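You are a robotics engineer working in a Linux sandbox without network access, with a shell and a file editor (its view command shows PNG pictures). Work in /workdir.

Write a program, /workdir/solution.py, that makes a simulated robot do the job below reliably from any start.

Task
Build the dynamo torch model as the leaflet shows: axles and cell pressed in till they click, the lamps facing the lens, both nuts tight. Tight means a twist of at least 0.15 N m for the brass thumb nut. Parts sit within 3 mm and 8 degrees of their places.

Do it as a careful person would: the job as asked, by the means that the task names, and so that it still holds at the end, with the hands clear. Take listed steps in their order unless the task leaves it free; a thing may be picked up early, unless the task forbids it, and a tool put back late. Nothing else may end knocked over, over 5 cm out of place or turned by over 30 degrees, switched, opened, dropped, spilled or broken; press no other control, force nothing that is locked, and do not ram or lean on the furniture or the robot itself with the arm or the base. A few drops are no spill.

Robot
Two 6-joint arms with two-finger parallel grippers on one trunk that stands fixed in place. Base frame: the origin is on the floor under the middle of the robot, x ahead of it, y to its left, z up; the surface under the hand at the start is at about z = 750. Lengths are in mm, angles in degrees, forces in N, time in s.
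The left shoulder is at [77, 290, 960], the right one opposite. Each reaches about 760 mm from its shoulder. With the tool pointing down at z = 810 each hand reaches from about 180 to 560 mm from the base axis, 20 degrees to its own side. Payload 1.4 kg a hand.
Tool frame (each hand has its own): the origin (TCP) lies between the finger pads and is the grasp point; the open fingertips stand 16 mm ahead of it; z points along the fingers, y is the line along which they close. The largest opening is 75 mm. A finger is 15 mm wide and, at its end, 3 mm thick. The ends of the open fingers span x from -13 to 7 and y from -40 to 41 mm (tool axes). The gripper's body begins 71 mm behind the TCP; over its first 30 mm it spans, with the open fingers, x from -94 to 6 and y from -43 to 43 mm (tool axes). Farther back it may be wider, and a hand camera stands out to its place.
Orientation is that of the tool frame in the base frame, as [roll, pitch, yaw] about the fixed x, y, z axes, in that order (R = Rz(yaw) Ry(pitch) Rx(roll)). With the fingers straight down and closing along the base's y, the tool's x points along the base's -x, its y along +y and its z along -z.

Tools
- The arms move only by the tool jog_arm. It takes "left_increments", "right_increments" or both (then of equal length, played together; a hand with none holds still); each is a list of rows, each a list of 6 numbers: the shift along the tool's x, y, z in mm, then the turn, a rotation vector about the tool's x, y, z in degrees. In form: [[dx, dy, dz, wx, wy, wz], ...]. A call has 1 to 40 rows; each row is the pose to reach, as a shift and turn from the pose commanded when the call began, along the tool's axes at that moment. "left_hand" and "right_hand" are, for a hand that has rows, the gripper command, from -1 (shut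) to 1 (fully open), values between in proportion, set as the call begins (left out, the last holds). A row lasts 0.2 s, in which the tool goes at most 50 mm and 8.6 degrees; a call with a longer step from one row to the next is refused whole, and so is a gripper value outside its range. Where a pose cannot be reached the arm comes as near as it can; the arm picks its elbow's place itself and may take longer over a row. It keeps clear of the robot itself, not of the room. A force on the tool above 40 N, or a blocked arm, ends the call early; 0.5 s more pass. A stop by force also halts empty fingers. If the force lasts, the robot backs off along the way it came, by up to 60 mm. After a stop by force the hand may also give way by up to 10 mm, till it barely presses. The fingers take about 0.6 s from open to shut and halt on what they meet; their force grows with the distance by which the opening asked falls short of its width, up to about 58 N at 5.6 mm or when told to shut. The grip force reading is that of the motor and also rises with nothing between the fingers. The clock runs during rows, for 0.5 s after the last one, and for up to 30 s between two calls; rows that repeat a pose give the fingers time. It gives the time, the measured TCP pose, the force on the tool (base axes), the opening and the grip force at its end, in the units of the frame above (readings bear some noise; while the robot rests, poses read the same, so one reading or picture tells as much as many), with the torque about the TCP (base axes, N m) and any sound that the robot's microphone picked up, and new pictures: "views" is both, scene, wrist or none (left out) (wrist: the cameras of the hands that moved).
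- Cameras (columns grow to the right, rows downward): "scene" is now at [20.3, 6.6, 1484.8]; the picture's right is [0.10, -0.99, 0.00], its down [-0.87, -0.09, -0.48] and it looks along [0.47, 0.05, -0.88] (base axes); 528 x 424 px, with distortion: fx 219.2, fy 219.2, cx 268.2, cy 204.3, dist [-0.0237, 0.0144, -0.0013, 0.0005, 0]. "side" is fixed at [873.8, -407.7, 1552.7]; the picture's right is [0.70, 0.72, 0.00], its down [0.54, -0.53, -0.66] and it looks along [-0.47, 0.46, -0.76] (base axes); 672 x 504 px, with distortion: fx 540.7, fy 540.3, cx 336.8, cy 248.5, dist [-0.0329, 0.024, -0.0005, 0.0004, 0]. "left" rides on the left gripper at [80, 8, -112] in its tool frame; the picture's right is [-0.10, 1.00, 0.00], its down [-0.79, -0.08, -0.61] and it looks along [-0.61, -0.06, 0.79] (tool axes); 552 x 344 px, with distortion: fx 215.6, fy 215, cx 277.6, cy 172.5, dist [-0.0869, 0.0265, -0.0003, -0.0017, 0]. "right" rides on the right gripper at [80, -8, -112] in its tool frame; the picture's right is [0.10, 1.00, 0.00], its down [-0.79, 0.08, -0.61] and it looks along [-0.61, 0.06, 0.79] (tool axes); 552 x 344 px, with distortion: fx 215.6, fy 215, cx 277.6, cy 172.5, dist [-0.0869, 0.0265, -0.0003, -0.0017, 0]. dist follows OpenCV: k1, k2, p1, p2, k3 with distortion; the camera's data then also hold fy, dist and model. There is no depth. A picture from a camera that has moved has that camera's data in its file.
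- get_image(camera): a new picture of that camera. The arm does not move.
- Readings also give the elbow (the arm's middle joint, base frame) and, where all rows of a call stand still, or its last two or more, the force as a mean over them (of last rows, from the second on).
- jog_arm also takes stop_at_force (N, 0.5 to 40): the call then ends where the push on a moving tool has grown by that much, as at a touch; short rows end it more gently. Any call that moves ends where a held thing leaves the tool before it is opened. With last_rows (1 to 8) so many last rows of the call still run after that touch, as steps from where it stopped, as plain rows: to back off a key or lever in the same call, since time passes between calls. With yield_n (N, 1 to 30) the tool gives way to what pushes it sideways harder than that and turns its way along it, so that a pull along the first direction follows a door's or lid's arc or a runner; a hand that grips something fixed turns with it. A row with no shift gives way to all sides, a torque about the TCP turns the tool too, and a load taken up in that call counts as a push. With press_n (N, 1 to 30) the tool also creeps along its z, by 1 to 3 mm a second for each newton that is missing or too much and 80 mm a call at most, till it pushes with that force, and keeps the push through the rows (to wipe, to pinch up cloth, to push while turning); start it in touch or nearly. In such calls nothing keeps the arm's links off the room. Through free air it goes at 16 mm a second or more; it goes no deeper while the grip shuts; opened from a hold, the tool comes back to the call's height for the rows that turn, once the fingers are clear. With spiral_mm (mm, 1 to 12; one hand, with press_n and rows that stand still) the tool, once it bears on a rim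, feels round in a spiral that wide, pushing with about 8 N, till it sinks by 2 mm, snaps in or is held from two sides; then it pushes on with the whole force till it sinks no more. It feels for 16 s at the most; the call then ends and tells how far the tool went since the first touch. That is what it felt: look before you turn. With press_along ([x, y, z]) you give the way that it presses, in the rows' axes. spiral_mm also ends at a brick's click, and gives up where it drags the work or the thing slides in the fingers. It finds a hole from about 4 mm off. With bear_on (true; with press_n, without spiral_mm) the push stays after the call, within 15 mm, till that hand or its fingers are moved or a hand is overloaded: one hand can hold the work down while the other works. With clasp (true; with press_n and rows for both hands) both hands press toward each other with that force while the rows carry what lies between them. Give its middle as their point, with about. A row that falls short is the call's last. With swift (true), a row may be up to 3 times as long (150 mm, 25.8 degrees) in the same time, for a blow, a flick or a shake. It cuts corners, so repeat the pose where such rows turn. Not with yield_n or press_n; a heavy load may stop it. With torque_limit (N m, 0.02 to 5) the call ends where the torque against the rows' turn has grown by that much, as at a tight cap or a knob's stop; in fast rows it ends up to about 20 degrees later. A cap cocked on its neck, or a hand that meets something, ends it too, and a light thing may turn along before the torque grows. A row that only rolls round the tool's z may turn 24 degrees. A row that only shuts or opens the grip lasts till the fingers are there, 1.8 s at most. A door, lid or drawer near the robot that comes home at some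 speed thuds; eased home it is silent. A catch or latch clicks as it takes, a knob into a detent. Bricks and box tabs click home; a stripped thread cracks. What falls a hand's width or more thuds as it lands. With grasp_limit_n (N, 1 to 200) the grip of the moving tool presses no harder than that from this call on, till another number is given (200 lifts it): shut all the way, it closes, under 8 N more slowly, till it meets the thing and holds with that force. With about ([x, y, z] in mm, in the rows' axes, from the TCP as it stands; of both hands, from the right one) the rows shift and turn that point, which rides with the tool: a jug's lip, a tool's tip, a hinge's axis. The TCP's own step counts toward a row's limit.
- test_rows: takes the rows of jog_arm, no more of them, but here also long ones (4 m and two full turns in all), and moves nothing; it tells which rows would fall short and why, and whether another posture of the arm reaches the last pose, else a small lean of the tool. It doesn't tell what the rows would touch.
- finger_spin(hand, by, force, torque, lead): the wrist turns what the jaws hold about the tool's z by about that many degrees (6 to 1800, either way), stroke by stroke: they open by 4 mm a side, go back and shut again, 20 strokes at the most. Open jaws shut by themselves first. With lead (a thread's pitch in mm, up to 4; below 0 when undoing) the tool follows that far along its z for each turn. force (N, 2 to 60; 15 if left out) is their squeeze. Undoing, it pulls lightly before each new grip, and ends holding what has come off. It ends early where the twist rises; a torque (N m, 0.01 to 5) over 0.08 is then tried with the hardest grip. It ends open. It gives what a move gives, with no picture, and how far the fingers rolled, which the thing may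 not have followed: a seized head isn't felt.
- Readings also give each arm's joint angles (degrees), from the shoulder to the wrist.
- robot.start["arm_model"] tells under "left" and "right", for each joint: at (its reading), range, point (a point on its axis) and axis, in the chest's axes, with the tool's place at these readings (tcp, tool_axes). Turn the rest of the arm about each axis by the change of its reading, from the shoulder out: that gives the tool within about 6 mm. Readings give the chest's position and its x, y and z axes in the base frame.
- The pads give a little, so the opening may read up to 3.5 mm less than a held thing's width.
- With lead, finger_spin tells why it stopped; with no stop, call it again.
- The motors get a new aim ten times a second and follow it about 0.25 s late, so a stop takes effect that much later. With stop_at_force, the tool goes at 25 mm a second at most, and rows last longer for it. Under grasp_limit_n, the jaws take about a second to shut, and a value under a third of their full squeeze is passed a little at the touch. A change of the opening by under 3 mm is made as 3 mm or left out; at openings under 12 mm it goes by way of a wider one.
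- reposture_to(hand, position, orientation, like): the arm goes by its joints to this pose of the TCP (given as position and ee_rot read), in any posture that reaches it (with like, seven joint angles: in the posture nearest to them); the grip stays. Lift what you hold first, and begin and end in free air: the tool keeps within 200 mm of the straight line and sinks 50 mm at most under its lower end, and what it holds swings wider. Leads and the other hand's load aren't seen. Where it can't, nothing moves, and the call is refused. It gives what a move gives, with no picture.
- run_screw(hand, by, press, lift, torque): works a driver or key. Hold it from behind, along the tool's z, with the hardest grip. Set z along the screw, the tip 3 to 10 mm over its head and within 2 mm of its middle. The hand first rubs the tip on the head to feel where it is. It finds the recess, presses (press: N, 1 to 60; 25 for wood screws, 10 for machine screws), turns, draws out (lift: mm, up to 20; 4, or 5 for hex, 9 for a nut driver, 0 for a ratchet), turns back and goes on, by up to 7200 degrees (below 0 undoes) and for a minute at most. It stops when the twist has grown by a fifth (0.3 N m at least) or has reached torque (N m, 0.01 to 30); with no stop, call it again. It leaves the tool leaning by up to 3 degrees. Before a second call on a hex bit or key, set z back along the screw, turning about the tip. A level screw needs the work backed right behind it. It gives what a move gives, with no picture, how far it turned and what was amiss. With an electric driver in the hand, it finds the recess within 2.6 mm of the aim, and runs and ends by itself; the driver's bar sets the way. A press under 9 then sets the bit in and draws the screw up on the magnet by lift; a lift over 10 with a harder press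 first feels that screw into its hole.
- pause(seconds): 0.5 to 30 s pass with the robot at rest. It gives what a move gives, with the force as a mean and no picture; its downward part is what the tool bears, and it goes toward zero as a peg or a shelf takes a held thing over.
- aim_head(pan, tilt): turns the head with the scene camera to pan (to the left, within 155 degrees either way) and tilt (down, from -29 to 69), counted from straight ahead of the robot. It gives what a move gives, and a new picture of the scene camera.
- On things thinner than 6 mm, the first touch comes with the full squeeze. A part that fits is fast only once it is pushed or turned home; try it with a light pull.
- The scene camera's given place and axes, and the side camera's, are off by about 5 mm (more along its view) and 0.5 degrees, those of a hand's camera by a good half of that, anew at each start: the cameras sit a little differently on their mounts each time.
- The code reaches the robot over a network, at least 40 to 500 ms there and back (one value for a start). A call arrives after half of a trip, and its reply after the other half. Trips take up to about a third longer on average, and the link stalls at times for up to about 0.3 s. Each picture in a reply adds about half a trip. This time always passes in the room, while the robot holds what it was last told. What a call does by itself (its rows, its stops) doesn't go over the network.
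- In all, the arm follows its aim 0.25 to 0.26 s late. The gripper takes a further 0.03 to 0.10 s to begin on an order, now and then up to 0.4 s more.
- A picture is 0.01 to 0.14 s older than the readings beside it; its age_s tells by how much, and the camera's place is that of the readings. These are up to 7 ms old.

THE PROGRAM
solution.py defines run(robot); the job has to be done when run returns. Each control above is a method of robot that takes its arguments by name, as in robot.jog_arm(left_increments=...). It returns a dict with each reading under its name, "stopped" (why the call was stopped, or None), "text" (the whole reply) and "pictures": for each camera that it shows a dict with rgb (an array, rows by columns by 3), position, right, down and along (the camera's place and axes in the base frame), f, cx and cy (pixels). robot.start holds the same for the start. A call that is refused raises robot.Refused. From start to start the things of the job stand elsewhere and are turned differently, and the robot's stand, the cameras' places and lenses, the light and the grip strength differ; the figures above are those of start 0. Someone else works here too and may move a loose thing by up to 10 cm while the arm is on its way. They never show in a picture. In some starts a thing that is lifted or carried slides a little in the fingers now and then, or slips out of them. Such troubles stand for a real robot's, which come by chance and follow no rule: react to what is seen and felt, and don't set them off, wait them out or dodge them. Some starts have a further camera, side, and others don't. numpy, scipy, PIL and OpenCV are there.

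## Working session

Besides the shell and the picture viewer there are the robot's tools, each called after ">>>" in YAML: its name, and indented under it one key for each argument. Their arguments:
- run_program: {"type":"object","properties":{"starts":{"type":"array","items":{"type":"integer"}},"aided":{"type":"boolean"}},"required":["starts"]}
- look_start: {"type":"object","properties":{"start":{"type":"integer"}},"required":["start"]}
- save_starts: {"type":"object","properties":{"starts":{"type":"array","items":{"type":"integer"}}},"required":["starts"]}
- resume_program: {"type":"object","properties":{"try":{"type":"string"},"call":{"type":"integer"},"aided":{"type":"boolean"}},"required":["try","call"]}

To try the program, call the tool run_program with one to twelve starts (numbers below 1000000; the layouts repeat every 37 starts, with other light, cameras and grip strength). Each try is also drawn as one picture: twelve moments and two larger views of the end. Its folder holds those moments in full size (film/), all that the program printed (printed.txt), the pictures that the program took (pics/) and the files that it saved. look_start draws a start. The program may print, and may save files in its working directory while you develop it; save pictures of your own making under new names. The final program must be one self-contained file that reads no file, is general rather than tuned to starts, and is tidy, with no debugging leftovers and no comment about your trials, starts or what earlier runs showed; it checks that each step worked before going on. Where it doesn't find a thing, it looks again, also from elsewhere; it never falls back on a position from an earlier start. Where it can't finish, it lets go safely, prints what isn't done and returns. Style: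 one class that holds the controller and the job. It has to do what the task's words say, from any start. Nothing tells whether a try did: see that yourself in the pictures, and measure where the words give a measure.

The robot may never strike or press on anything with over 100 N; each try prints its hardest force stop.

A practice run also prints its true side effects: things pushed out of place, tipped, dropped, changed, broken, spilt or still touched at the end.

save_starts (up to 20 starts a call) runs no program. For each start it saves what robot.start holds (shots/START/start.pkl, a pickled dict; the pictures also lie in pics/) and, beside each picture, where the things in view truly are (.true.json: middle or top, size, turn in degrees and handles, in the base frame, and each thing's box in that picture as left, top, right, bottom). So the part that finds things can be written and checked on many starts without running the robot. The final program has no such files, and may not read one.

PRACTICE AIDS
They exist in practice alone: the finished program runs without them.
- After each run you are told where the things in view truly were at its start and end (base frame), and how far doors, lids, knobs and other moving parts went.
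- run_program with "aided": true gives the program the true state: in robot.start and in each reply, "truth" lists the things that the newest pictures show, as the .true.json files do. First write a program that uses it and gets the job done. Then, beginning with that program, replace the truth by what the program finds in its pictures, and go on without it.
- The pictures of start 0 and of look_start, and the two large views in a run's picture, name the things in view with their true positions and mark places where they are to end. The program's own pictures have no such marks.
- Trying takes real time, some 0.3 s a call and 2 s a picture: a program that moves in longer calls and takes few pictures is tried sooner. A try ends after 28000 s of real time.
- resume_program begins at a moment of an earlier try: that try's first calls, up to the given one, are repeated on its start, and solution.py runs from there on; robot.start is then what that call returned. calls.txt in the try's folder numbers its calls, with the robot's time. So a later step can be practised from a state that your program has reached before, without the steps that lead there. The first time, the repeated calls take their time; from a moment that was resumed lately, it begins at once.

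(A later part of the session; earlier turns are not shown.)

```bash
cd /workdir && cat src/h_robot.py src/i_stock.py
```

```text
# ---------------------------------------------------------------- the controller and the job

ON_LEVEL = (10, 10, 0.01, 0.01, 0.01, 3)
SURE, DOUBTFUL = 0.8, 0.45
UP_WAY, SIDE_WAYS, ROUND_WAY = np.array([(0, 0, 1, 0, 0, 0), (1, 1, 0, 1, 1, 1), (0, 0, 0, 0, 0, 1)], float)
GUESSES = np.random.default_rng(1).normal(size=(900, 6)) * np.linspace(0.5, 1.8, 900)[:, None] * (1, 1, 1, 1, 1, 0.6)
HUB_POSTURE = np.array([0.0, 5.0, 100.0, 60.0, 90.0, 0.0])
STIFFNESS = np.radians([80, 80, 80, 10, 10, 10])
ROWS_PER_DEGREE = np.array([0.3, 0.3, 0.2, 0.125, 0.125, 0.125])
TIGHT_TWIST, AIMED_TWIST = 0.22, 0.33


class Setback(Exception):
    """A step did not work out; it may be tried again."""


class TorchBuilder:
    """Calibrates both arms on the case, finds the parts and fits them in the leaflet's order."""

    def __init__(self, robot):
        self.robot, self.reply = robot, robot.start
        self.arms = {hand: self.make_arm(hand) for hand in HANDS}
        self.case = self.board = self.maps = self.sky = None
        self.clicked, self.case_lost, self.setbacks, self.dice = False, False, 0, np.random.default_rng(0)
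        self.steps, self.parts = [make_step(*entry) for entry in LEAFLET], []

    def make_arm(self, hand):
        read = self.read(hand)
        return Record(chain=make_chain(self.robot.start, hand), errors=USUAL_ERRORS, slack=0.0, part=None,
                      lead=np.zeros(6), idle=np.zeros(6),
                      mount=inverse(read) @ make_view(self.robot.start["pictures"][hand]).pose,
                      side=1 if hand == "left" else -1, doubt=45.0, gain=np.ones(3, np.float32))

    # ------------------------------------------------------------ readings

    def read(self, hand):
        axes = Rotation.from_euler("xyz", self.reply[hand + "_ee_rot"], degrees=True).as_matrix()
        return frame(self.reply[hand + "_position"], axes)

    def angles(self, hand):
        return backward(self.arms[hand].chain, self.read(hand))

    def tool(self, hand):
        """The tool's true pose."""
        arm = self.arms[hand]
        return true_tool(arm.chain, arm.errors, self.angles(hand), arm.slack)

    def opening(self, hand):
        return self.reply[hand + "_gripper_width"]

    def look(self, hand):
        """A new picture of a wrist camera, with its true pose."""
        arm = self.arms[hand]
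        self.reply = {**self.reply, **self.robot.get_image(camera=hand)}
        view, tool = make_view(self.reply["pictures"][hand]), self.tool(hand)
        view.pose, view.gain = tool @ nudge(arm.mount, arm.errors[MOUNT]), arm.gain
        view.hidden = hand_mask(view, tool, self.opening(hand) + 3 * (arm.part is not None))
        view.solids = [] if arm.part is None else placed(arm.part.kind.shape, tool @ arm.part.grip)
        return view

    # ------------------------------------------------------------ the room

    def solids(self, without=None):
        """All that is known to be on the table."""
        found = placed(BOARD, self.board) + placed(CASE, self.case)
        for part in self.parts:
            if part is not without and part.pose is not None and part.hand is None:
                found += placed(part.kind.shape, part.pose)
        return found

    def furniture(self):
        foot = foot_of(np.mean([arm.errors for arm in self.arms.values()], 0))
        return placed(CLUTTER, self.board) + placed([STAND], foot)

    def map_room(self, without=None):
        """Maps the height of things, and how high the hands must travel: what is missing could stand anywhere."""
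        solids = self.solids(without) + self.furniture() + placed(COLUMNS, np.eye(4))
        unknown = placed([BLANKET] * bool(self.missing() or self.case_lost), shifted(self.board, 40 * self.case_lost * Z))
        self.maps, self.sky = height_map(solids), height_map(solids + unknown)
        tall = cv2.dilate((self.maps[0] > 10000).astype(np.uint8), np.ones((23, 23), np.uint8))
        self.maps[0][tall > 0] = 15000

    # ------------------------------------------------------------ moving

    def send(self, hand, path, **options):
        """One call that turns the motors' aims by as much as it takes from the present angles through a path.

        What the motors fall short by adds to the lead of their aims, which a stop takes away.
        """
        arm, before = self.arms[hand], self.angles(hand)
        aims = forward(arm.chain, np.vstack([before, path]) + arm.lead)[0]
        steps = inverse(aims[0]) @ aims[1:]
        rows = np.c_[steps[:, :3, 3], turn_of(steps)]
        self.reply = self.robot.jog_arm(**{hand + "_increments": rows.round(3).tolist()}, **options)
        text, after, swings = self.reply["text"], self.angles(hand), np.array(path)[:, 0]
        self.clicked |= "snap" in text or "click" in text
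        arm.lead = (arm.lead + path[-1] - after) * (not self.reply["stopped"] and "out of reach" not in text)
        for swing in np.diff(np.r_[before[0], swings[np.abs(swings - swings[-1]) > 0.5], after[0]]):
            arm.slack = np.clip(arm.slack + swing / USUAL_ERRORS[PLAY], -1, 1)
        part = arm.part
        if part is not None and self.opening(hand) < part.width - 4:
            part.pose, part.hand, part.last, arm.part = None, None, self.tool(hand)[:3, 3], None
            raise Setback(f"the {part.kind.name} slipped out of the fingers")
        if self.reply["stopped"] and "torque_limit" not in options:
            raise Setback(f"the {hand} arm was stopped: {self.reply['stopped']}")

    def follow(self, hand, path, stride=30.0, **options):
        """Moves through a dense path of motor angles, in rows of even length."""
        chain, path = self.arms[hand].chain, np.vstack([self.angles(hand), path])
        poses = forward(chain, path)[0]
        turns = length(turn_of(poses[1:, :3, :3] @ poses[:-1, :3, :3].transpose(0, 2, 1)))
        far = np.cumsum(np.maximum(length(np.diff(poses[:, :3, 3], axis=0)) / stride, turns / 7.5))
        marks = np.linspace(0, far[-1], int(far[-1]) + 2)[1:]
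        aims = np.stack([np.interp(marks, np.r_[0, far], column) for column in path.T], 1)
        for rows in np.array_split(aims, 1 + len(aims) // 39):
            self.send(hand, [*rows, rows[-1]], **options)
            if self.reply["stopped"]:
                break
            if length(gap(forward(chain, rows[-1])[0], self.read(hand))[:3]) > 18:
                raise Setback(f"the {hand} arm fell short")

    def set_jaws(self, hand, opening):
        self.send(hand, [self.angles(hand)], **{hand + "_hand": float(np.clip(opening / 37.5 - 1, -1, 1))})

    def motors_for(self, hand, poses):
        """The motor angles for true poses close by."""
        arm = self.arms[hand]
        here = motor_angles(arm.chain, arm.errors, self.tool(hand))
        return self.angles(hand) + motor_angles(arm.chain, arm.errors, np.array(poses)) - here

    def glide(self, hand, goal, stride=10.0, **options):
        """Goes straight to a true pose close by."""
        start = self.tool(hand)
        path = [nudge(start, share * gap(goal, start)) for share in np.linspace(0, 1, 7)[1:]]
        self.follow(hand, self.motors_for(hand, path), stride, **options)

    def load_points(self, hand):
        part = self.arms[hand].part
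        return () if part is None else carry(part.grip, part.kind.points)

    def route(self, hand, goal):
        """A path of motor angles to a true pose that rises just enough to clear everything, if there is one."""
        arm, start, groups = self.arms[hand], self.tool(hand), hand_points(self.opening(hand), self.load_points(hand))

        def headroom(angles):
            return clearance(self.sky, arm.chain, true_tool(arm.chain, arm.errors, angles), groups, ROOMY) - arm.doubt

        def exits(pose):
            """The ways straight up from a pose that end in free room, or else the highest one."""
            poses = shifted(pose, np.arange(0, 200, 5.0)[:, None] * Z)
            reachable = np.cumprod(np.r_[True, joint_room(arm.chain, arm.errors, poses[1:]) > 0.5]).sum()
            angles = motor_angles(arm.chain, arm.errors, poses[:reachable])
            room = headroom(angles)
            free = np.flatnonzero(room > 7)[::4]
            return [(angles[:k + 1], room[k]) for k in (free if len(free) else [room.argmax()])]

        def line(*corners):
            return np.vstack([np.linspace(a, b, 2 + int(np.abs(b - a).max() / 1.5)) for a, b in zip(corners, corners[1:])])

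        pairs = sorted(((up, down) for up in exits(start) for down in exits(goal)), key=lambda p: len(p[0][0]) + len(p[1][0]))
        for detour in (False, True):
            for (up, first), (down, last) in pairs:
                hubs = [np.r_[end[-1][0], HUB_POSTURE[1:]] for end in (up, down)]
                for between in ([(hubs[0] + hubs[1]) / 2], hubs) if detour else ([],):
                    across = line(up[-1], *between, down[-1])
                    climb = np.arange(len(across)) / (2 + self.setbacks)
                    needed = np.minimum(first + climb, max(last, -5 - arm.doubt) + climb[::-1])
                    if (headroom(across) > np.minimum(needed, 7) - 2).all():
                        return np.vstack([up, across, down[::-1]])

    def travel(self, hand, goal):
        """Goes to a true pose, over everything on the table."""
        path = self.route(hand, goal)
        if path is None:
            raise Setback(f"no free way for the {hand} arm")
        self.follow(hand, path)
        self.arms[hand].idle = self.arms[hand].lead

    def visit(self, hand, poses):
        """Goes to the first of some poses that has a free way to it; returns its index."""
        for index, pose in enumerate(poses[:12]):
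            path = self.route(hand, pose)
            if path is not None:
                self.follow(hand, path)
                return index

    def rise(self, hand, height, up=Z):
        """Goes straight up, as far as the joints allow."""
        arm = self.arms[hand]
        poses = shifted(self.tool(hand), np.linspace(0, height, 9)[1:, None] * up)
        reachable = np.cumprod(joint_room(arm.chain, arm.errors, poses) > 0.5).sum()
        self.glide(hand, poses[max(reachable - 1, 0)])

    def turn_motors(self, hand, *changes, rows=1):
        """Turns the motors by small angles in one call; what the tool bears on keeps it from getting there."""
        path = [self.angles(hand)]
        for change in changes:
            count = max(rows, 1 + int(np.abs(change) @ ROWS_PER_DEGREE))
            path += list(path[-1] + np.outer(np.arange(1, count + 1) / count, change))
        self.send(hand, path[1:])

    def change_for(self, hand, step):
        return self.motors_for(hand, [nudge(self.tool(hand), step)])[0] - self.angles(hand)

    def ease(self, hand, lift=0.0):
        """Takes back the commands that the tool could not follow, so that it bears on nothing; then lifts it."""
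        arm = self.arms[hand]
        self.turn_motors(hand, -arm.lead, self.change_for(hand, lift * UP_WAY))
        arm.idle = np.zeros(6)

    def settle(self, hand, goal, aside=0.8, upward=1.0, tries=9):
        """Corrects the soft arm's aim till the fingertips, and what they hold, rest where they should."""
        points = np.vstack([hand_points(30)[0], np.reshape(self.load_points(hand), (-1, 3))])
        for count in range(tries):
            miss = carry(goal, points) - carry(self.tool(hand), points)
            if length(miss / (aside, aside, upward)).max() < 1.2 + count / 8:
                break
            if self.reply[hand + "_wrist_force"][2] > 11:
                raise Setback(f"the {hand} hand has landed on something")
            self.turn_motors(hand, self.change_for(hand, gap(goal, self.tool(hand))))
        self.note("settle", miss=gap(goal, self.tool(hand)), count=count)

    def park_pose(self, hand):
        side = self.arms[hand].side
        return frame((290, 500 * side, 1000), turn(Z * 40 * side) @ DOWN)

    def viewpoints(self, hand, target, distance):
        """Free and reachable tool poses from which the wrist camera sees a point ahead of the fingers."""
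        arm = self.arms[hand]
        slants = (11, 21) if arm.part is None else (2, 10)
        yaw, pitch, roll, slant = (values.ravel() for values in np.meshgrid(
            np.arange(-120, 121, 15), np.arange(-25, 51, 12.5), (-30, -15, 0, 15, 30), slants))
        axes = spin(Z, yaw + heading(target - arm.chain.points[0])) @ spin(Y, -pitch) @ spin(X, roll) @ DOWN
        poses = frames(target - (axes @ (arm.mount[:3, 3] + distance * spin(Y, -slant) @ Z)[..., None])[..., 0], axes)
        poses = poses[joint_room(arm.chain, arm.errors, poses) > 5]
        groups = hand_points(self.opening(hand), self.load_points(hand))
        return poses[clearance(self.sky, arm.chain, poses, groups, ROOMY) > 8 + arm.doubt]

    # ------------------------------------------------------------ getting to know the scene

    def overview(self):
        """Finds the case and the board with the head camera."""
        for pan, tilt in ((10, 62), (25, 55), (-10, 55)):
            view = make_view(self.robot.aim_head(pan=pan, tilt=tilt)["pictures"]["scene"])
            case = find_case([view], (), ON_LEVEL)
            board = find_board(view, placed(CASE, case.pose) + placed([STAND], np.eye(4)))
            self.note("overview", view=view, case=case, board=board)
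            if min(case.share, board.share) > 0.25:
                return case.pose, board.pose
        raise Setback("the case was not found")

    def calibrate(self, hand):
        """Learns an arm's errors from pictures of the case, taken in postures that differ as much as they can."""
        arm, sightings, visited = self.arms[hand], [], []
        for number in range(14):
            target = carry(self.case, ((0, -70, 70)[number % 3], 10, FLOOR))
            poses = self.viewpoints(hand, target, (310, 270, 230)[min(number // 3, 2)])
            eyes = unit(poses[:, :3] @ arm.mount[:, 3] - target)
            poses = poses[eyes[:, 2] > (0.85 if number < 2 else 0.65)]
            angles = motor_angles(arm.chain, arm.errors, poses)
            if visited:
                novelty = length((angles[:, None] - visited) * (1.5, 1.5, 1.5, 1, 1.3, 0.5)).min(1)
                merit = np.minimum(novelty, 25 + 10 * number) - 0.05 * length(angles - visited[-1])
            else:
                merit = -poses[:, 2, 2]
            self.visit(hand, poses[np.argsort(-merit)])
            visited.append(self.angles(hand))
            view, around, spread = self.look(hand), placed(BOARD[:1], self.board), (15, 15, 15, 4, 4, 4)
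            fit = fit_shape([view], CASE, self.case, spread, around, (10, 8, 6, 4, 3, 2, 2))
            if fit.share < 0.6:
                fit = max(fit, find_case([view], around, spread), key=lambda f: f.share)
            self.note("calibrate", view=view, fit=fit)
            if fit.share > 0.5:
                sightings.append(Record(angles=visited[-1], slack=arm.slack, seen=inverse(view.pose) @ fit.pose,
                                        place=self.case, view=view))
                arm.errors = fit_errors(arm.chain, arm.errors, arm.mount, sightings)
                arm.doubt = max(0, 40 - 8 * len(sightings))
        self.note("calibrated", hand=hand, sightings=sightings)
        if len(sightings) < 9 or np.median(length(sighting_misses(arm.chain, arm.errors, arm.mount, sightings))) > 1.5:
            raise Setback(f"the {hand} arm could not be calibrated")
        views = [sighting.view for sighting in sightings]
        for view, sighting in zip(views, sightings):
            tool = true_tool(arm.chain, arm.errors, sighting.angles, sighting.slack)
            view.pose = tool @ nudge(arm.mount, arm.errors[MOUNT])
        arm.gain = board_gain(views, self.board, self.case)
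        for view in views:
            view.gain = arm.gain
        return views

    def look_at(self, hand, target, distance, earlier=(), faces=None, around=()):
        """A picture of a point, from a direction that adds to the earlier pictures and shows one of the faces."""
        arm = self.arms[hand]
        poses = self.viewpoints(hand, target, distance)
        eyes = poses[:, :3] @ arm.mount[:, 3]
        free = ~blocked(*self.furniture()[-1], eyes, target[None], 12)[:, 0]
        if not free.any():
            return None
        poses, sights = poses[free], unit(eyes[free] - target)
        moves = np.abs(motor_angles(arm.chain, arm.errors, poses) - self.angles(hand)).max(1)
        merit = -0.5 * np.abs(np.degrees(np.arccos(sights[:, 2])) - 35) - 0.1 * moves
        merit -= 40 * np.isfinite(cast(around, target, sights)[0])
        if earlier:
            known = unit(np.array([view.pose[:3, 3] for view in earlier]) - target)
            merit += np.minimum(np.degrees(np.arccos(np.clip(sights @ known.T, -1, 1))).min(1), 50)
        if faces is not None:
            merit += 60 * np.minimum(np.abs(sights @ faces), 0.7)
        merit += self.dice.normal(size=len(merit)) * min(self.setbacks, 3) * 3
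        return None if self.visit(hand, poses[np.argsort(-merit)]) is None else self.look(hand)

    def survey(self, hand, spots):
        """Pictures that show each of the spots from several directions, as far as the arm can."""
        arm, views, targets = self.arms[hand], [self.look(hand)], []
        for spot in spots:
            if not targets or length(np.array(targets) - spot).min() > 100:
                targets.append(spot)
        poses = np.vstack([self.viewpoints(hand, target, 250)[::2] for target in targets])
        angles, cameras = motor_angles(arm.chain, arm.errors, poses), poses @ arm.mount
        sights = spots - cameras[:, None, :3, 3]
        local, lens = sights @ cameras[:, :3, :3], Record(**{**vars(views[0]), "pose": np.eye(4)})
        worth = (in_sight(lens, project(lens, local), 25) & (unit(local)[..., 2] > 0.72) & (unit(sights)[..., 2] < -0.65)
                 & ~blocked(*self.furniture()[-1], cameras[:, :3, 3], spots, 8)) * np.minimum(270 / length(sights), 1) ** 3
        need, sights = np.where(worth.sum(0) > 0, 3.0, 0), unit(sights)
        while len(poses) and len(views) < 20:
            gain = np.minimum(worth, need) @ need
            effort = 1 + np.abs(angles - self.angles(hand)).max(1) / 200 + self.dice.random(len(gain)) * self.setbacks / 4
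            order = np.argsort(-gain / effort)
            reached = self.visit(hand, poses[order]) if gain[order[0]] > 2 + len(spots) / 30 else None
            if reached is None:
                break
            best = order[reached]
            views.append(self.look(hand))
            need = np.maximum(need - worth[best], 0)
            worth = worth * np.where(worth[best] > 0.3, np.minimum(length(sights - sights[best]) / 0.5, 1), 1)
        return views

    def spots(self, hand):
        """Places where a part could lie, on a hand's side of the table."""
        grid = carry(self.board, make_grid((15, 8), (210, 437), 35).reshape(-1, 3))
        grid = grid[(carry(inverse(self.board), grid)[:, 1] * self.arms[hand].side > -20)]
        return np.c_[grid[:, :2], height_at(self.ground(), grid) + 8]

    def get_bearings(self):
        """Calibrates both arms while the case stands still, and returns pictures of the whole board."""
        for hand, arm in self.arms.items():
            self.follow(hand, np.linspace(self.angles(hand), backward(arm.chain, self.park_pose(hand)), 40))
        self.case, self.board = self.overview()
        self.parts = [Record(kind=step.kind, pose=None, last=None, step=None, hand=None, grip=None, way=None,
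                             width=0.0, checked=True, inspected=False, level=True, certain=True, failures=0,
                             stations=[]) for step in self.steps]
        self.map_room()
        views = []
        for hand in HANDS:
            views += self.calibrate(hand) + self.survey(hand, self.spots(hand))
            self.travel(hand, self.park_pose(hand))
        if length(gap(self.overview()[0], self.case)) > 2:
            raise Setback("the case was moved")
        self.board = fit_shape(views[::2], BOARD, self.board, ON_LEVEL, placed(CASE, self.case)).pose
        return views

    # ------------------------------------------------------------ finding the parts

    def ground(self):
        """The height of what loose parts can lie on."""
        return height_map(placed(BOARD[:1], self.board) + placed(CASE[:2], self.case))

    def around(self, part, reach=90):
        return near(self.solids(part), carry(part.pose, part.kind.middle), part.kind.radius + reach)

    def missing(self, kind=None):
        return [part for part in self.parts if part.pose is None and (kind is None or part.kind is kind)]

    def nearer_hand(self, point):
        """The hand that reaches a point more easily; the other one gets out of its way."""
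        hand = min(HANDS, key=lambda h: length(self.arms[h].chain.points[0] - point))
        self.make_way(hand)
        return hand

    def make_way(self, hand):
        """Parks the other arm."""
        for other in HANDS:
            if other != hand and length(gap(self.park_pose(other), self.tool(other))[:3]) > 30:
                self.travel(other, self.park_pose(other))

    def take_stock(self, views):
        """Finds the missing parts: first those that wait in holders, then the loose ones."""
        for kind, holder in HOLDERS:
            pose = self.board @ holder
            middle = carry(pose, kind.middle)
            if self.missing(kind) and not any(part.pose is not None and length(gap(part.pose, pose)[:2]) < 10
                                              for part in self.parts):
                fit = refine(nearest_views(views, middle, 4), kind, pose, near(self.solids(), middle, kind.radius + 90),
                             (2, 2, 0.3, 1, 1, 1))
                self.note("holder", kind=kind, fit=fit, pose=pose)
                if fit.merit > DOUBTFUL:
                    self.missing(kind)[0].pose = fit.pose
        self.map_room()
        self.locate(views)
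        self.map_room()

    def locate(self, views):
        """Looks for the missing parts in the pictures, and takes a closer look at what is in doubt."""
        ground, furniture = self.ground(), self.furniture()
        grid = carry(self.board, make_grid((15, 8), (219, 450), 3))
        grid[..., 2] = height_at(ground, grid)
        strange, colour = evidence(views, self.solids() + furniture + placed([TABLE], self.board), grid)
        strange *= height_at(height_map(furniture[:-1]), grid) <= TABLE_TOP
        for kind in SEARCH_ORDER:
            for part in self.missing(kind):
                taken = height_map([solid for other in self.parts if other.pose is not None and other.hand is None
                                    for solid in placed(other.kind.shape, other.pose)])
                fits = []
                for place in likely_places(kind, strange * (height_at(taken, grid, 9) <= TABLE_TOP), colour, grid, 6):
                    fits.append(recognise(views, kind, place, self.solids(), ground))
                    if fits[-1].merit > SURE:
                        break
                fits.sort(key=lambda fit: -fit.merit)
                self.note("found", kind=kind, fits=fits)
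                for fit in fits[:3]:
                    if 0.2 < fit.merit <= SURE:
                        fit = self.inspect(kind, fit.pose)
                    if fit.merit > DOUBTFUL:
                        self.adopt(part, fit, fit.level and fit.lead > 1)
                        break

    def adopt(self, part, fit, checked):
        part.pose, part.level, part.certain, part.checked = fit.pose, fit.level, fit.lead > 0.7, checked

    def close_ups(self, hand, kind, pose, around, count, earlier=()):
        """More pictures of a part from close by and from different sides."""
        views, faces = list(earlier), pose[:3, :3] @ kind.marks[0].normal if kind.marks else None
        for _ in range(count):
            for distance in (195, 230, 270, 320):
                view = self.look_at(hand, carry(pose, kind.middle), distance, views, faces, around)
                if view is not None:
                    views.append(view)
                    break
        return views

    def inspect(self, kind, pose, part=None):
        """The fit of a part in close pictures."""
        middle, ground = carry(pose, kind.middle), self.ground()
        around = near(self.solids(part), middle, kind.radius + 90)
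        views = self.close_ups(self.nearer_hand(middle), kind, pose, around, 3)
        fit = measure(views, kind, pose, around, ground)
        if fit.merit < SURE:
            place = np.r_[middle[:2], height_at(ground, middle)]
            fit = max(fit, recognise(views, kind, place, around, ground), key=lambda f: f.merit)
        if fit.merit > DOUBTFUL and fit.lead < 1:
            views = self.close_ups(self.nearer_hand(middle), kind, fit.pose, around, 3, views)
            fit = measure(views, kind, fit.pose, around, ground)
        self.note("inspected", kind=kind, fit=fit, views=views, around=around)
        return fit

    def lose(self, part):
        part.pose, part.last = None, carry(part.pose, part.kind.middle)
        self.map_room()

    def update_stock(self, kind):
        """Makes sure where all parts of a kind are: looks closely, then round the last known place, then everywhere."""
        for wide in (False, True, None):
            for part in self.parts:
                part.inspected = part.kind is kind and part.pose is not None and not part.checked
                if part.inspected:
                    fit = self.inspect(kind, part.pose, part)
                    self.adopt(part, fit, True)
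                    if fit.merit < DOUBTFUL:
                        self.lose(part)
            self.map_room()
            lost, views = [part.last for part in self.missing(kind) if part.last is not None], []
            if not self.missing(kind):
                return
            for hand in HANDS if wide else ():
                self.make_way(hand)
                views += self.survey(hand, self.spots(hand))
            for place in lost if wide is False else ():
                spots = np.vstack([self.spots(hand) for hand in HANDS])
                views += self.survey(self.nearer_hand(place), spots[length((spots - place)[:, :2]) < 125])
            if views:
                self.take_stock(views)
        raise Setback(f"the {kind.name} was not found")

    def move_case(self, pose):
        for part in self.parts:
            if part.step is not None:
                part.pose = pose @ inverse(self.case) @ part.pose
        self.case = pose

    def check_case(self, view, spans=(6, 4, 3, 2, 2)):
        """Corrects the case's pose by one picture."""
        level = flat(*self.case[:2, 3], BOARD_TOP, heading(self.case[:, 0]))
        shape = CASE + [solid for part in self.parts if part.step is not None
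                        for solid in rebased(part.kind.shape, inverse(self.case) @ part.pose)]
        fit = fit_shape([view], shape, level, (spans[0], spans[0], 1, 0.2, 0.2, 2), placed(BOARD, self.board), spans)
        self.note("case", fit=fit, view=view, shape=shape, change=gap(fit.pose, self.case))
        self.case_lost = fit.share < 0.35
        if self.case_lost:
            raise Setback("the case is no longer where it was")
        self.move_case(fit.pose)

    def find_case_again(self):
        """Finds the case with the head camera, and then more exactly with a hand's."""
        self.map_room()
        for hand in HANDS:
            self.travel(hand, self.park_pose(hand))
        pose = self.overview()[0]
        self.move_case(pose @ flat(0, 0, 0, 180) @ frame((0, -24.8, 0)) if pose[:3, 0] @ self.case[:3, 0] < 0 else pose)
        self.map_room()
        middle = carry(self.case, FLOOR * Z)
        view = self.look_at(self.nearer_hand(middle), middle, 290)
        if view is None:
            raise Setback("the case is out of sight")
        self.check_case(view, (12, 8, 6, 4, 3, 2, 2))
        self.map_room()
```

```bash
cd /workdir && cat src/g_parts.py src/g_plan.py
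```

```text
# ---------------------------------------------------------------- finding parts

LEVELS = (5, 11, 19, 33)
GROUNDS = (TABLE, BOARD[0], CASE[0], CASE[1])


def tint(colours):
    """A colour's hue and saturation, whatever its brightness."""
    logs = np.log(np.asarray(colours, np.float32) + 15)
    return logs[..., ::2] - logs[..., 1:2]


def board_gain(views, board, case):
    """The gains that make a camera show the board in its standard colour."""
    grid = carry(board, make_grid((0, 0), (150, 360), 8))
    bare = (np.abs(carry(inverse(case), grid)[..., :2]) > (170, 95)).any(-1)
    seen = []
    for view in views:
        pixels = project(view, grid)
        shown = in_sight(view, pixels) & bare
        if shown.sum() > 50:
            seen.append(np.percentile(sample(view, pixels)[shown] / view.gain, 75, axis=0))
    return (COLOURS["board"] / np.median(seen, axis=0)).astype(np.float32)


def strangeness(view, solids):
    """At every other pixel: how unlike the bare ground it is (0 to 1), or NaN where a known thing covers it."""
    rows, columns = view.rgb.shape[:2]
    pixels = np.stack(np.meshgrid(np.arange(0.5, columns, 2), np.arange(0.5, rows, 2)), -1)
    _, which, normal = cast(solids, view.pose[:3, 3], rays_of(view, pixels.reshape(-1, 2)))
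    ground = np.array([COLOURS[solid.colour] for solid, _ in solids], np.float32)[which]
    bare = (normal[:, 2] > 0.9) & np.array([any(solid is g for g in GROUNDS) for solid, _ in solids])[which]
    ground, bare = ground.reshape(pixels.shape[:2] + (3,)), bare.reshape(pixels.shape[:2])
    colours = sample(view, pixels)
    light = np.log((colours.sum(-1) + 30) / (ground.sum(-1) + 30))
    grain = cv2.morphologyEx(light, cv2.MORPH_GRADIENT, np.ones((3, 3), np.uint8))
    hue = length(tint(colours) - tint(ground)) - np.maximum(0.08, 0.4 * length(tint(ground)))
    strange = np.maximum.reduce([hue / 0.12, (-light - 0.6) / 0.5, np.minimum((grain - 0.08) / 0.2, 0.8)])
    bare = cv2.erode((bare & in_sight(view, pixels, 0)).astype(np.uint8), np.ones((3, 3), np.uint8)) > 0
    return np.where(bare, np.clip(strange, 0, 1), np.nan).astype(np.float32)


def evidence(views, solids, grid):
    """For points at several levels over a grid: how much all pictures agree on a thing there, and its colour."""
    points = np.concatenate([grid + Z * level for level in LEVELS])
    total, seen, colour = 0, 0.3, 0
    for view in views:
        pixels = project(view, points)
        strange = cv2.remap(strangeness(view, solids), (pixels / 2 - 0.25).astype(np.float32), None, cv2.INTER_NEAREST,
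                            borderValue=np.nan)
        weight = np.isfinite(strange) * np.minimum(280 / length(points - view.pose[:3, 3]), 1) ** 3
        strange = weight * np.nan_to_num(strange)
        total, seen, colour = total + strange, seen + weight, colour + strange[..., None] * sample(view, pixels)
    shape = (len(LEVELS),) + grid.shape[:2]
    return (total / seen).reshape(shape), (colour / (total[..., None] + 1e-6)).reshape(shape + (3,))


def likeness(colours, name):
    """How much colours are like a named one (0 to 1)."""
    wanted = np.array(COLOURS["silver" if name == "steel" else name], np.float32)
    vivid = length(tint(wanted))
    hue = length(tint(colours) - tint(wanted)) / (0.15 + 0.35 * vivid + 0.1 * (name == "black"))
    light = np.log((colours.sum(-1) + 60) / (wanted.sum() + 60)) / (0.4 if name == "black" else 0.8)
    return np.exp(-(hue ** 2 + (np.maximum(light, 0) if name == "black" else light) ** 2) / 2)


def likely_places(kind, strange, colour, grid, count):
    """The places on a grid that look most like a kind of part; long streaks are edges and shadows."""
    cell = length(grid[1, 0, :2] - grid[0, 0, :2])
    merit = (strange ** 2 * likeness(colour, kind.colour)).max(0).astype(np.float32)
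    streak, smooth = int((2 * kind.radius + 25) / cell), cv2.GaussianBlur(merit, None, 0.8)
    merit = smooth - np.maximum(*(cv2.morphologyEx(smooth, cv2.MORPH_OPEN, np.ones(size, np.uint8))
                                  for size in ((1, streak), (streak, 1))))
    merit = cv2.GaussianBlur(merit, None, min(0.4 * kind.radius, 0.5 * kind.radius ** 0.8 + 2) / cell)
    places = []
    for _ in range(count):
        best = np.unravel_index(merit.argmax(), merit.shape)
        if merit[best] > 0.004:
            places.append(grid[best])
        merit[length(grid[..., :2] - grid[best][:2]) < 0.7 * kind.radius + 10] = 0
    return places


def settled(kind, axes, middles, ground):
    """The poses in which a part with these axes touches the ground, with its middle over each place."""
    offsets = (kind.points - kind.middle) @ axes.T
    points = middles[:, None] * (1, 1, 0) + offsets
    lift = (height_at(ground, points) - points[..., 2]).max(1)
    return frames(middles * (1, 1, 0) + lift[:, None] * Z - axes @ kind.middle, axes)


def attitudes(kind, place, ground):
    """The ways in which a part could rest at a place: flat, or leaning from the edge of what it lies on."""
    ring = np.c_[arc(0.8 * kind.radius, 0, 345, 24), np.zeros(24)]
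    slope = height_at(ground, place + ring) @ ring / length(ring).sum()
    leans = [np.eye(3)]
    if 0.6 < length(slope) < 6 and kind.radius < 50:
        leans += [turn(np.cross(unit(slope), Z) * angle) for angle in (18, 34)]
    for axes in kind.attitudes:
        period = 180 if len(kind.twins + kind.lookalikes) > 2 else 360
        for yaw in [0] if kind.round and abs(axes[2, 2]) > 0.9 else np.arange(0, period, 15 if kind.radius < 50 else 7.5):
            for lean in leans[:3 if kind.round and abs(axes[2, 2]) > 0.9 else 2]:
                yield lean @ turn(Z * yaw) @ axes


def colour_match(views, kind, pose, around):
    """How much the pictures show a part's own colours where it should be (0 to 1)."""
    own, match, count = placed(kind.shape, pose), 0.0, 1e-6
    points = carry(pose, kind.middle + (kind.points - kind.middle) * 0.85)[::1 + len(kind.points) // 80]
    for view in views:
        eye, pixels = view.pose[:3, 3], project(view, points)
        which = cast(own + list(around) + view.solids, eye, unit(points - eye))[1]
        colours = sample(view, pixels[None])[0]
        for number, (solid, _) in enumerate(own):
            shown = (which == number) & in_sight(view, pixels)
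            match += 0.7 * shown.sum() if solid.colour == "steel" else likeness(colours[shown], solid.colour).sum()
            count += shown.sum()
    return match / count


def tooth_match(views, kind, pose):
    """How clearly the pictures show a pinion's smooth face and the teeth along its axis (-1 to 1)."""
    ring, radius = np.c_[arc(1, 0, 355, 72), np.zeros(72)], kind.holds[0].width / 2
    rings = np.array([r * ring + share * kind.height * Z for r, share in ((7, 0), (7, 1), (radius, 0.3), (radius, 0.7))])
    rough, smooth = 0.3, 0.3
    for view in views:
        pixels, eye = project(view, carry(pose, rings)), unit(carry(inverse(pose), view.pose[:3, 3]) - kind.middle)
        light = np.log(sample(view, pixels).sum(-1) + 45)
        round_about, side = np.abs(light - np.roll(light, 2, 1)), (ring @ eye > 0.3) & in_sight(view, pixels[2:]).all(0)
        rough += round_about[2:, side].sum() / 2
        smooth += np.abs(light[2] - light[3])[side].sum()
        if abs(eye[2]) > 0.4 and in_sight(view, pixels[:2]).all():
            face = round_about[int(eye[2] > 0)]
            rough, smooth = rough + 0.04 * len(face) * abs(eye[2]), smooth + face.sum() * abs(eye[2])
    return (rough - smooth) / (rough + smooth)


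def nearest_views(views, point, count):
    """The closest pictures of a point, from directions that differ."""
    around = point + 18 * np.array([X, -X, Y, -Y])
    left = [view for view in views if in_sight(view, project(view, around)).sum() >= 3
            and angle_between(point - view.pose[:3, 3], view.pose[:3, 2]) < 48
            and not blocked(STAND, np.eye(4), view.pose[None, :3, 3], point[None], 3).any()]
    chosen = []
    while left and len(chosen) < count:
        def merit(view):
            sight = view.pose[:3, 3] - point
            return 3 * min([angle_between(sight, v.pose[:3, 3] - point) for v in chosen] + [30]) - length(sight)
        chosen.append(left.pop(int(np.argmax([merit(view) for view in left]))))
    return chosen


def near(solids, point, reach):
    """The solids that come within reach of a point."""
    def distance(solid, pose):
        local = carry(inverse(pose), point)
        return length(local - np.clip(local, solid.low, solid.high))

    return [item for item in solids if distance(*item) < reach]


def mark_evidence(views, kind, pose, around):
    """How surely the pictures show a part's marks where they should be (above 0), or their absence (below 0)."""
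    total = 0.0
    for view in views:
        eye = view.pose[:3, 3]
        for mark in kind.marks:
            points = carry(pose, mark.points)
            sight, pixels = points - eye, project(view, points)
            facing = -unit(sight.mean(0)) @ pose[:3, :3] @ mark.normal
            if facing < 0.25 or not in_sight(view, pixels).all():
                continue
            if (cast(around, eye, unit(sight))[0] < length(sight) - 1).mean() < 0.1:
                contrast = np.sqrt((np.abs(mark.weights @ np.log(sample(view, pixels[None])[0] + 15)) ** 2).mean())
                weight = min(1, 2.5 * (facing - 0.2)) * min(1, 240 / length(sight[0])) ** 3
                total += weight * np.clip(1.5 * (contrast / mark.contrast - 1), -1, 1)
    return total


def refine(views, kind, pose, around, spread=(4, 4, 2, 8, 8, 10), spans=(4, 3, 2, 2)):
    """Fits a part to the pictures and rates the fit; good pictures of the right part give a merit of about 1."""
    middle = frame(kind.middle)
    fit = fit_shape(views, rebased(kind.shape, inverse(middle)), pose @ middle, spread, around, spans)
    if kind.round:
        fit.pose = fit.pose @ flat(0, 0, 0, turn_of(inverse(fit.pose) @ pose)[2])
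    fit.pose = fit.pose @ inverse(middle)
    match = colour_match(views, kind, fit.pose, around)
    fit.merit = (fit.share + 2 * fit.weakest) / 2.8 / kind.clarity * min(1, match / 0.55)
    fit.merit *= min(1, fit.count / (10 + 10 * min(len(views), 3)))
    if kind.toothed:
        fit.merit *= min(0.9 + 0.9 * tooth_match(views, kind, fit.pose), 1.15)
    return fit


def rested(kind, pose, ground):
    """The pose in which a part would lie flat on the ground, if it is near to one."""
    up, middle = pose[2, :3], carry(pose, kind.middle)
    ups = np.array([side * axes[2] for axes in kind.attitudes for side in (1, -1)[:len(kind.twins + kind.lookalikes) - 1]])
    if kind.round:
        ups = np.c_[length(ups[:, :2])[:, None] * unit(up[:2]), ups[:, 2]]
    tilts = np.cross(ups @ pose[:3, :3].T, Z)
    best = np.argmax(ups @ up)
    level = settled(kind, turn(unit(tilts[best]) * angle_between(ups[best], up)) @ pose[:3, :3], middle[None], ground)[0]
    floating = carry(level, kind.points)[:, 2].min() - height_at(ground, middle) > 1
    if angle_between(ups[best], up) < 14 and abs(carry(level, kind.middle)[2] - middle[2]) < 4.5 and not floating:
        return level


def measure(views, kind, pose, around, ground):
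    """The fit of a part, lying flat if the pictures allow it, and the way round that its marks show."""
    fit = refine(views, kind, pose, around, spans=(4, 3, 2, 2) if kind.radius < 50 else (6, 4, 3, 2, 2))
    level = rested(kind, fit.pose, ground)
    flat_fit = level is not None and refine(views, kind, level, around, (3, 3, 0.4, 0.01, 0.01, 8), (3, 2, 2))
    if flat_fit and (flat_fit.merit > 0.78 * fit.merit or length(gap(level, fit.pose)[3:]) < 3):
        fit = flat_fit
    fit.level, points = fit is flat_fit, carry(fit.pose, kind.points)
    fit.merit *= np.clip(1.4 - (height_at(ground, points) - points[:, 2]).mean(where=points[:, 2] < points[:, 2].min() + 2) / 5, 0.4, 1)
    ways = sorted(((mark_evidence(views, kind, fit.pose @ other, around) + 0.2 * (fit.pose @ other)[2, 2], k)
                   for k, other in enumerate(kind.lookalikes)), reverse=True)
    fit.pose, fit.lead = fit.pose @ kind.lookalikes[ways[0][1]], ways[0][0] - ways[1][0] if kind.marks else np.inf
    return fit


def recognise(views, kind, place, solids, ground):
    """The best fit of a part that rests near a place."""
    views, around = nearest_views(views, place + 10 * Z, 3), near(solids, place, kind.radius + 90)
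    middles, guesses = place + make_grid((0, 0), [7 + 0.4 * kind.radius] * 2, 2 + kind.radius / 25).reshape(-1, 3), []
    for axes in attitudes(kind, place, ground):
        poses = settled(kind, axes, middles, ground)
        pose = poses[len(poses) // 2]
        scores = scan(views, kind.shape, pose, poses[:, :3, 3] - pose[:3, 3], around, 1.2 + kind.radius / 25)
        pose = poses[scores.argmax()]
        guesses.append((scores.max() + (0.4 * tooth_match(views, kind, pose) if kind.toothed else 0), pose))
    guesses.sort(key=lambda guess: -guess[0])
    return max((measure(views, kind, pose, around, ground) for _, pose in guesses[:4]), key=lambda fit: fit.merit)


# ---------------------------------------------------------------- planning grips

HANDS = ("left", "right")
SPINS = frames(np.zeros(3), spin(Z, np.arange(0, 360, 15)))
JAW_ROOM = 10.0


def spaced(low, high, spacing):
    return np.linspace(low, high, 1 + int(np.ceil((high - low) / spacing)))


def inside_finger(points, margin):
    """Which points of the tool's frame lie within the outline of a finger's face."""
    far = np.interp(points[..., 2], FINGER_FACE[5:0:-1, 1], FINGER_FACE[5:0:-1, 0])
    return (points[..., 2] < FINGERTIP + margin) & (points[..., 0] < 7 + margin) & (points[..., 0] > far - 1.4 * margin)


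def grips_of(kind):
    """All sound ways to pinch a kind of part: the tool's poses in its frame, with their widths and merits."""
    if kind.grips is None:
        found = [grips_on(kind, hold, side, pitch) for hold in kind.holds for side in (0, 180)[:2 - kind.round]
                 for pitch in np.arange(-180, 180, 7.5)]
        kind.grips = Record(**{key: np.concatenate([vars(f)[key] for f in found]) for key in vars(found[0])})
    return kind.grips


def grips_on(kind, hold, side, pitch):
    def inner(low, high, spacing):
        inset = min(0.3 * (high - low), 5)
        return spaced(low + inset, high - inset, spacing)

    roll, x, z, depth = (values.ravel() for values in np.meshgrid(
        (0, -6, 6, -12, 12) if kind is COVER else 0, inner(*hold.across, 15), inner(*hold.heights, 8), (-1, 1, 3, 5.5, 9)))
    axes = turn(Z * side) @ spin(Y, pitch) @ spin(X, roll) @ DOWN
    poses = frames(np.c_[x, 0 * x, z] + axes[:, :, 2] * (depth - FINGERTIP)[:, None], axes)
    face = np.stack(np.meshgrid(spaced(*hold.across, 2), 0, spaced(*hold.heights, 1)), -1).reshape(-1, 3)
    face = face[::1 + len(face) // 300]
    local = (face - poses[:, None, :3, 3]) @ axes
    patch = (np.abs(local[..., 0]) < 6.5) & (local[..., 2] < FINGERTIP - 1) & (local[..., 2] > -12)
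    count = np.maximum(patch.sum(1), 1)
    middle = patch @ face / count[:, None]
    extent = np.sqrt(12 * (patch * length(face - middle[:, None]) ** 2).sum(1) / count)
    arm = length((middle - carry(inverse(hold.pose), kind.middle * (not kind.bore)))[:, :2])
    poses = hold.pose @ poses
    local = (kind.points - poses[:, None, :3, 3]) @ poses[:, :3, :3]
    aside = np.abs(local[..., 1]) - hold.width / 2
    clash = (inside_finger(local, 1.5) & (aside > 1.5) & (aside < 22 + JAW_ROOM)) | (local[..., 2] < -55)
    keep = (extent > 3.5) & ~clash.any(1)
    merit = np.minimum(extent, 16) / 10 + np.minimum(depth, 5) / 15 - arm / 60 - np.abs(roll) / 12
    return Record(poses=poses[keep], widths=np.full(keep.sum(), hold.width), merits=merit[keep])


def variants_of(kind, pose):
    """All poses that look the same as this one."""
    poses = pose @ np.array(kind.twins)
    if kind.round:
        level = heading(pose[2, :2]) if abs(pose[2, 2]) < 0.99 else 0.0
        poses = (pose @ flat(0, 0, 0, level) @ SPINS[:, None] @ np.array(kind.twins)).reshape(-1, 4, 4)
    return poses


def rate_grips(arm, maps, kind, variants, lift, care, daring):
    """The merit of each grip on each variant of a part's pose; -inf where it is out of reach or has no room.

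    care weighs how upright the hand should be; daring is how many millimetres of its margin may be given up.
    """
    grips = grips_of(kind)
    downward = -variants[:, 2, :3] @ grips.poses[:, :3, 2].T
    slanted = np.abs(variants[:, 2, :3] @ grips.poses[:, :3, 1].T)
    which, grip = np.nonzero((downward > 0.2) & (slanted < 0.26))
    tools = variants[which] @ grips.poses[grip]
    room = joint_room(arm.chain, arm.errors, tools)
    room[room > 2] = np.minimum(room[room > 2], joint_room(arm.chain, arm.errors, shifted(tools[room > 2], lift * Z)))
    clear = np.full(len(tools), -np.inf)
    for width in np.unique(grips.widths):
        chosen = (room > 2) & (grips.widths[grip] == width)
        if chosen.any():
            hand = hand_points(width + JAW_ROOM, swept=JAW_ROOM)
            clear[chosen] = clearance(maps, arm.chain, tools[chosen], hand, TIGHT) + daring
    pitch = np.degrees(np.arccos(np.clip(downward[which, grip], -1, 1)))
    grazing = np.clip(0.75 - tools[:, 2, :3] @ unit(arm.mount[:3, 3]), 0, 0.6)
    merit = (np.minimum(room, 16) / 10 + np.minimum(clear, 4) / 6 - care * (pitch / 50) ** 2 - 3 * slanted[which, grip]
             - 2 * grazing)
    merits = np.full(downward.shape, -np.inf)
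    merits[which, grip] = np.where(clear > 0, merit, -np.inf)
    return merits


def link(kind, start, end):
    """The best single move of a part between two rated poses: its hand, its grip and the poses that go with them."""
    merits = start.merits + grips_of(kind).merits + end.merits
    best = np.unravel_index(merits.argmax(), merits.shape)
    return Record(merit=merits[best], hand=HANDS[best[0]], index=best[1], start=start.variants[start.choices[best]],
                  end=end.variants[end.choices[best]])


def risk(merit):
    return 1.3 + np.exp((3.7 - merit) / 1.5)


def safest_way(kind, start, rests, seat, direct):
    """The least total risk from a start to a seat, and the resting places on the way; direct is the merit of none."""
    table = np.array([stop.merits.ravel() for stop in (start, *rests, seat)], np.float32)
    risks = risk(np.array([(table + row + np.tile(grips_of(kind).merits, 2)).max(1) for row in table]))
    risks[0, -1] = risks[-1, 0] = risk(direct)
    totals, before = dijkstra(np.minimum(risks, 1e6), indices=0, return_predecessors=True)
    way, stop = [], before[-1]
    while stop > 0:
        way, stop = [rests[stop - 1]] + way, before[stop]
    return totals[-1], way


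def longest_run(flags):
    """The first index and the length of the longest run of true values round a ring."""
    edges = np.flatnonzero(np.diff(np.r_[0, flags, flags, 0].astype(int)))
    firsts, counts = np.r_[edges[::2], 0], np.r_[edges[1::2] - edges[::2], 0]
    return firsts[counts.argmax()], counts.max()
```

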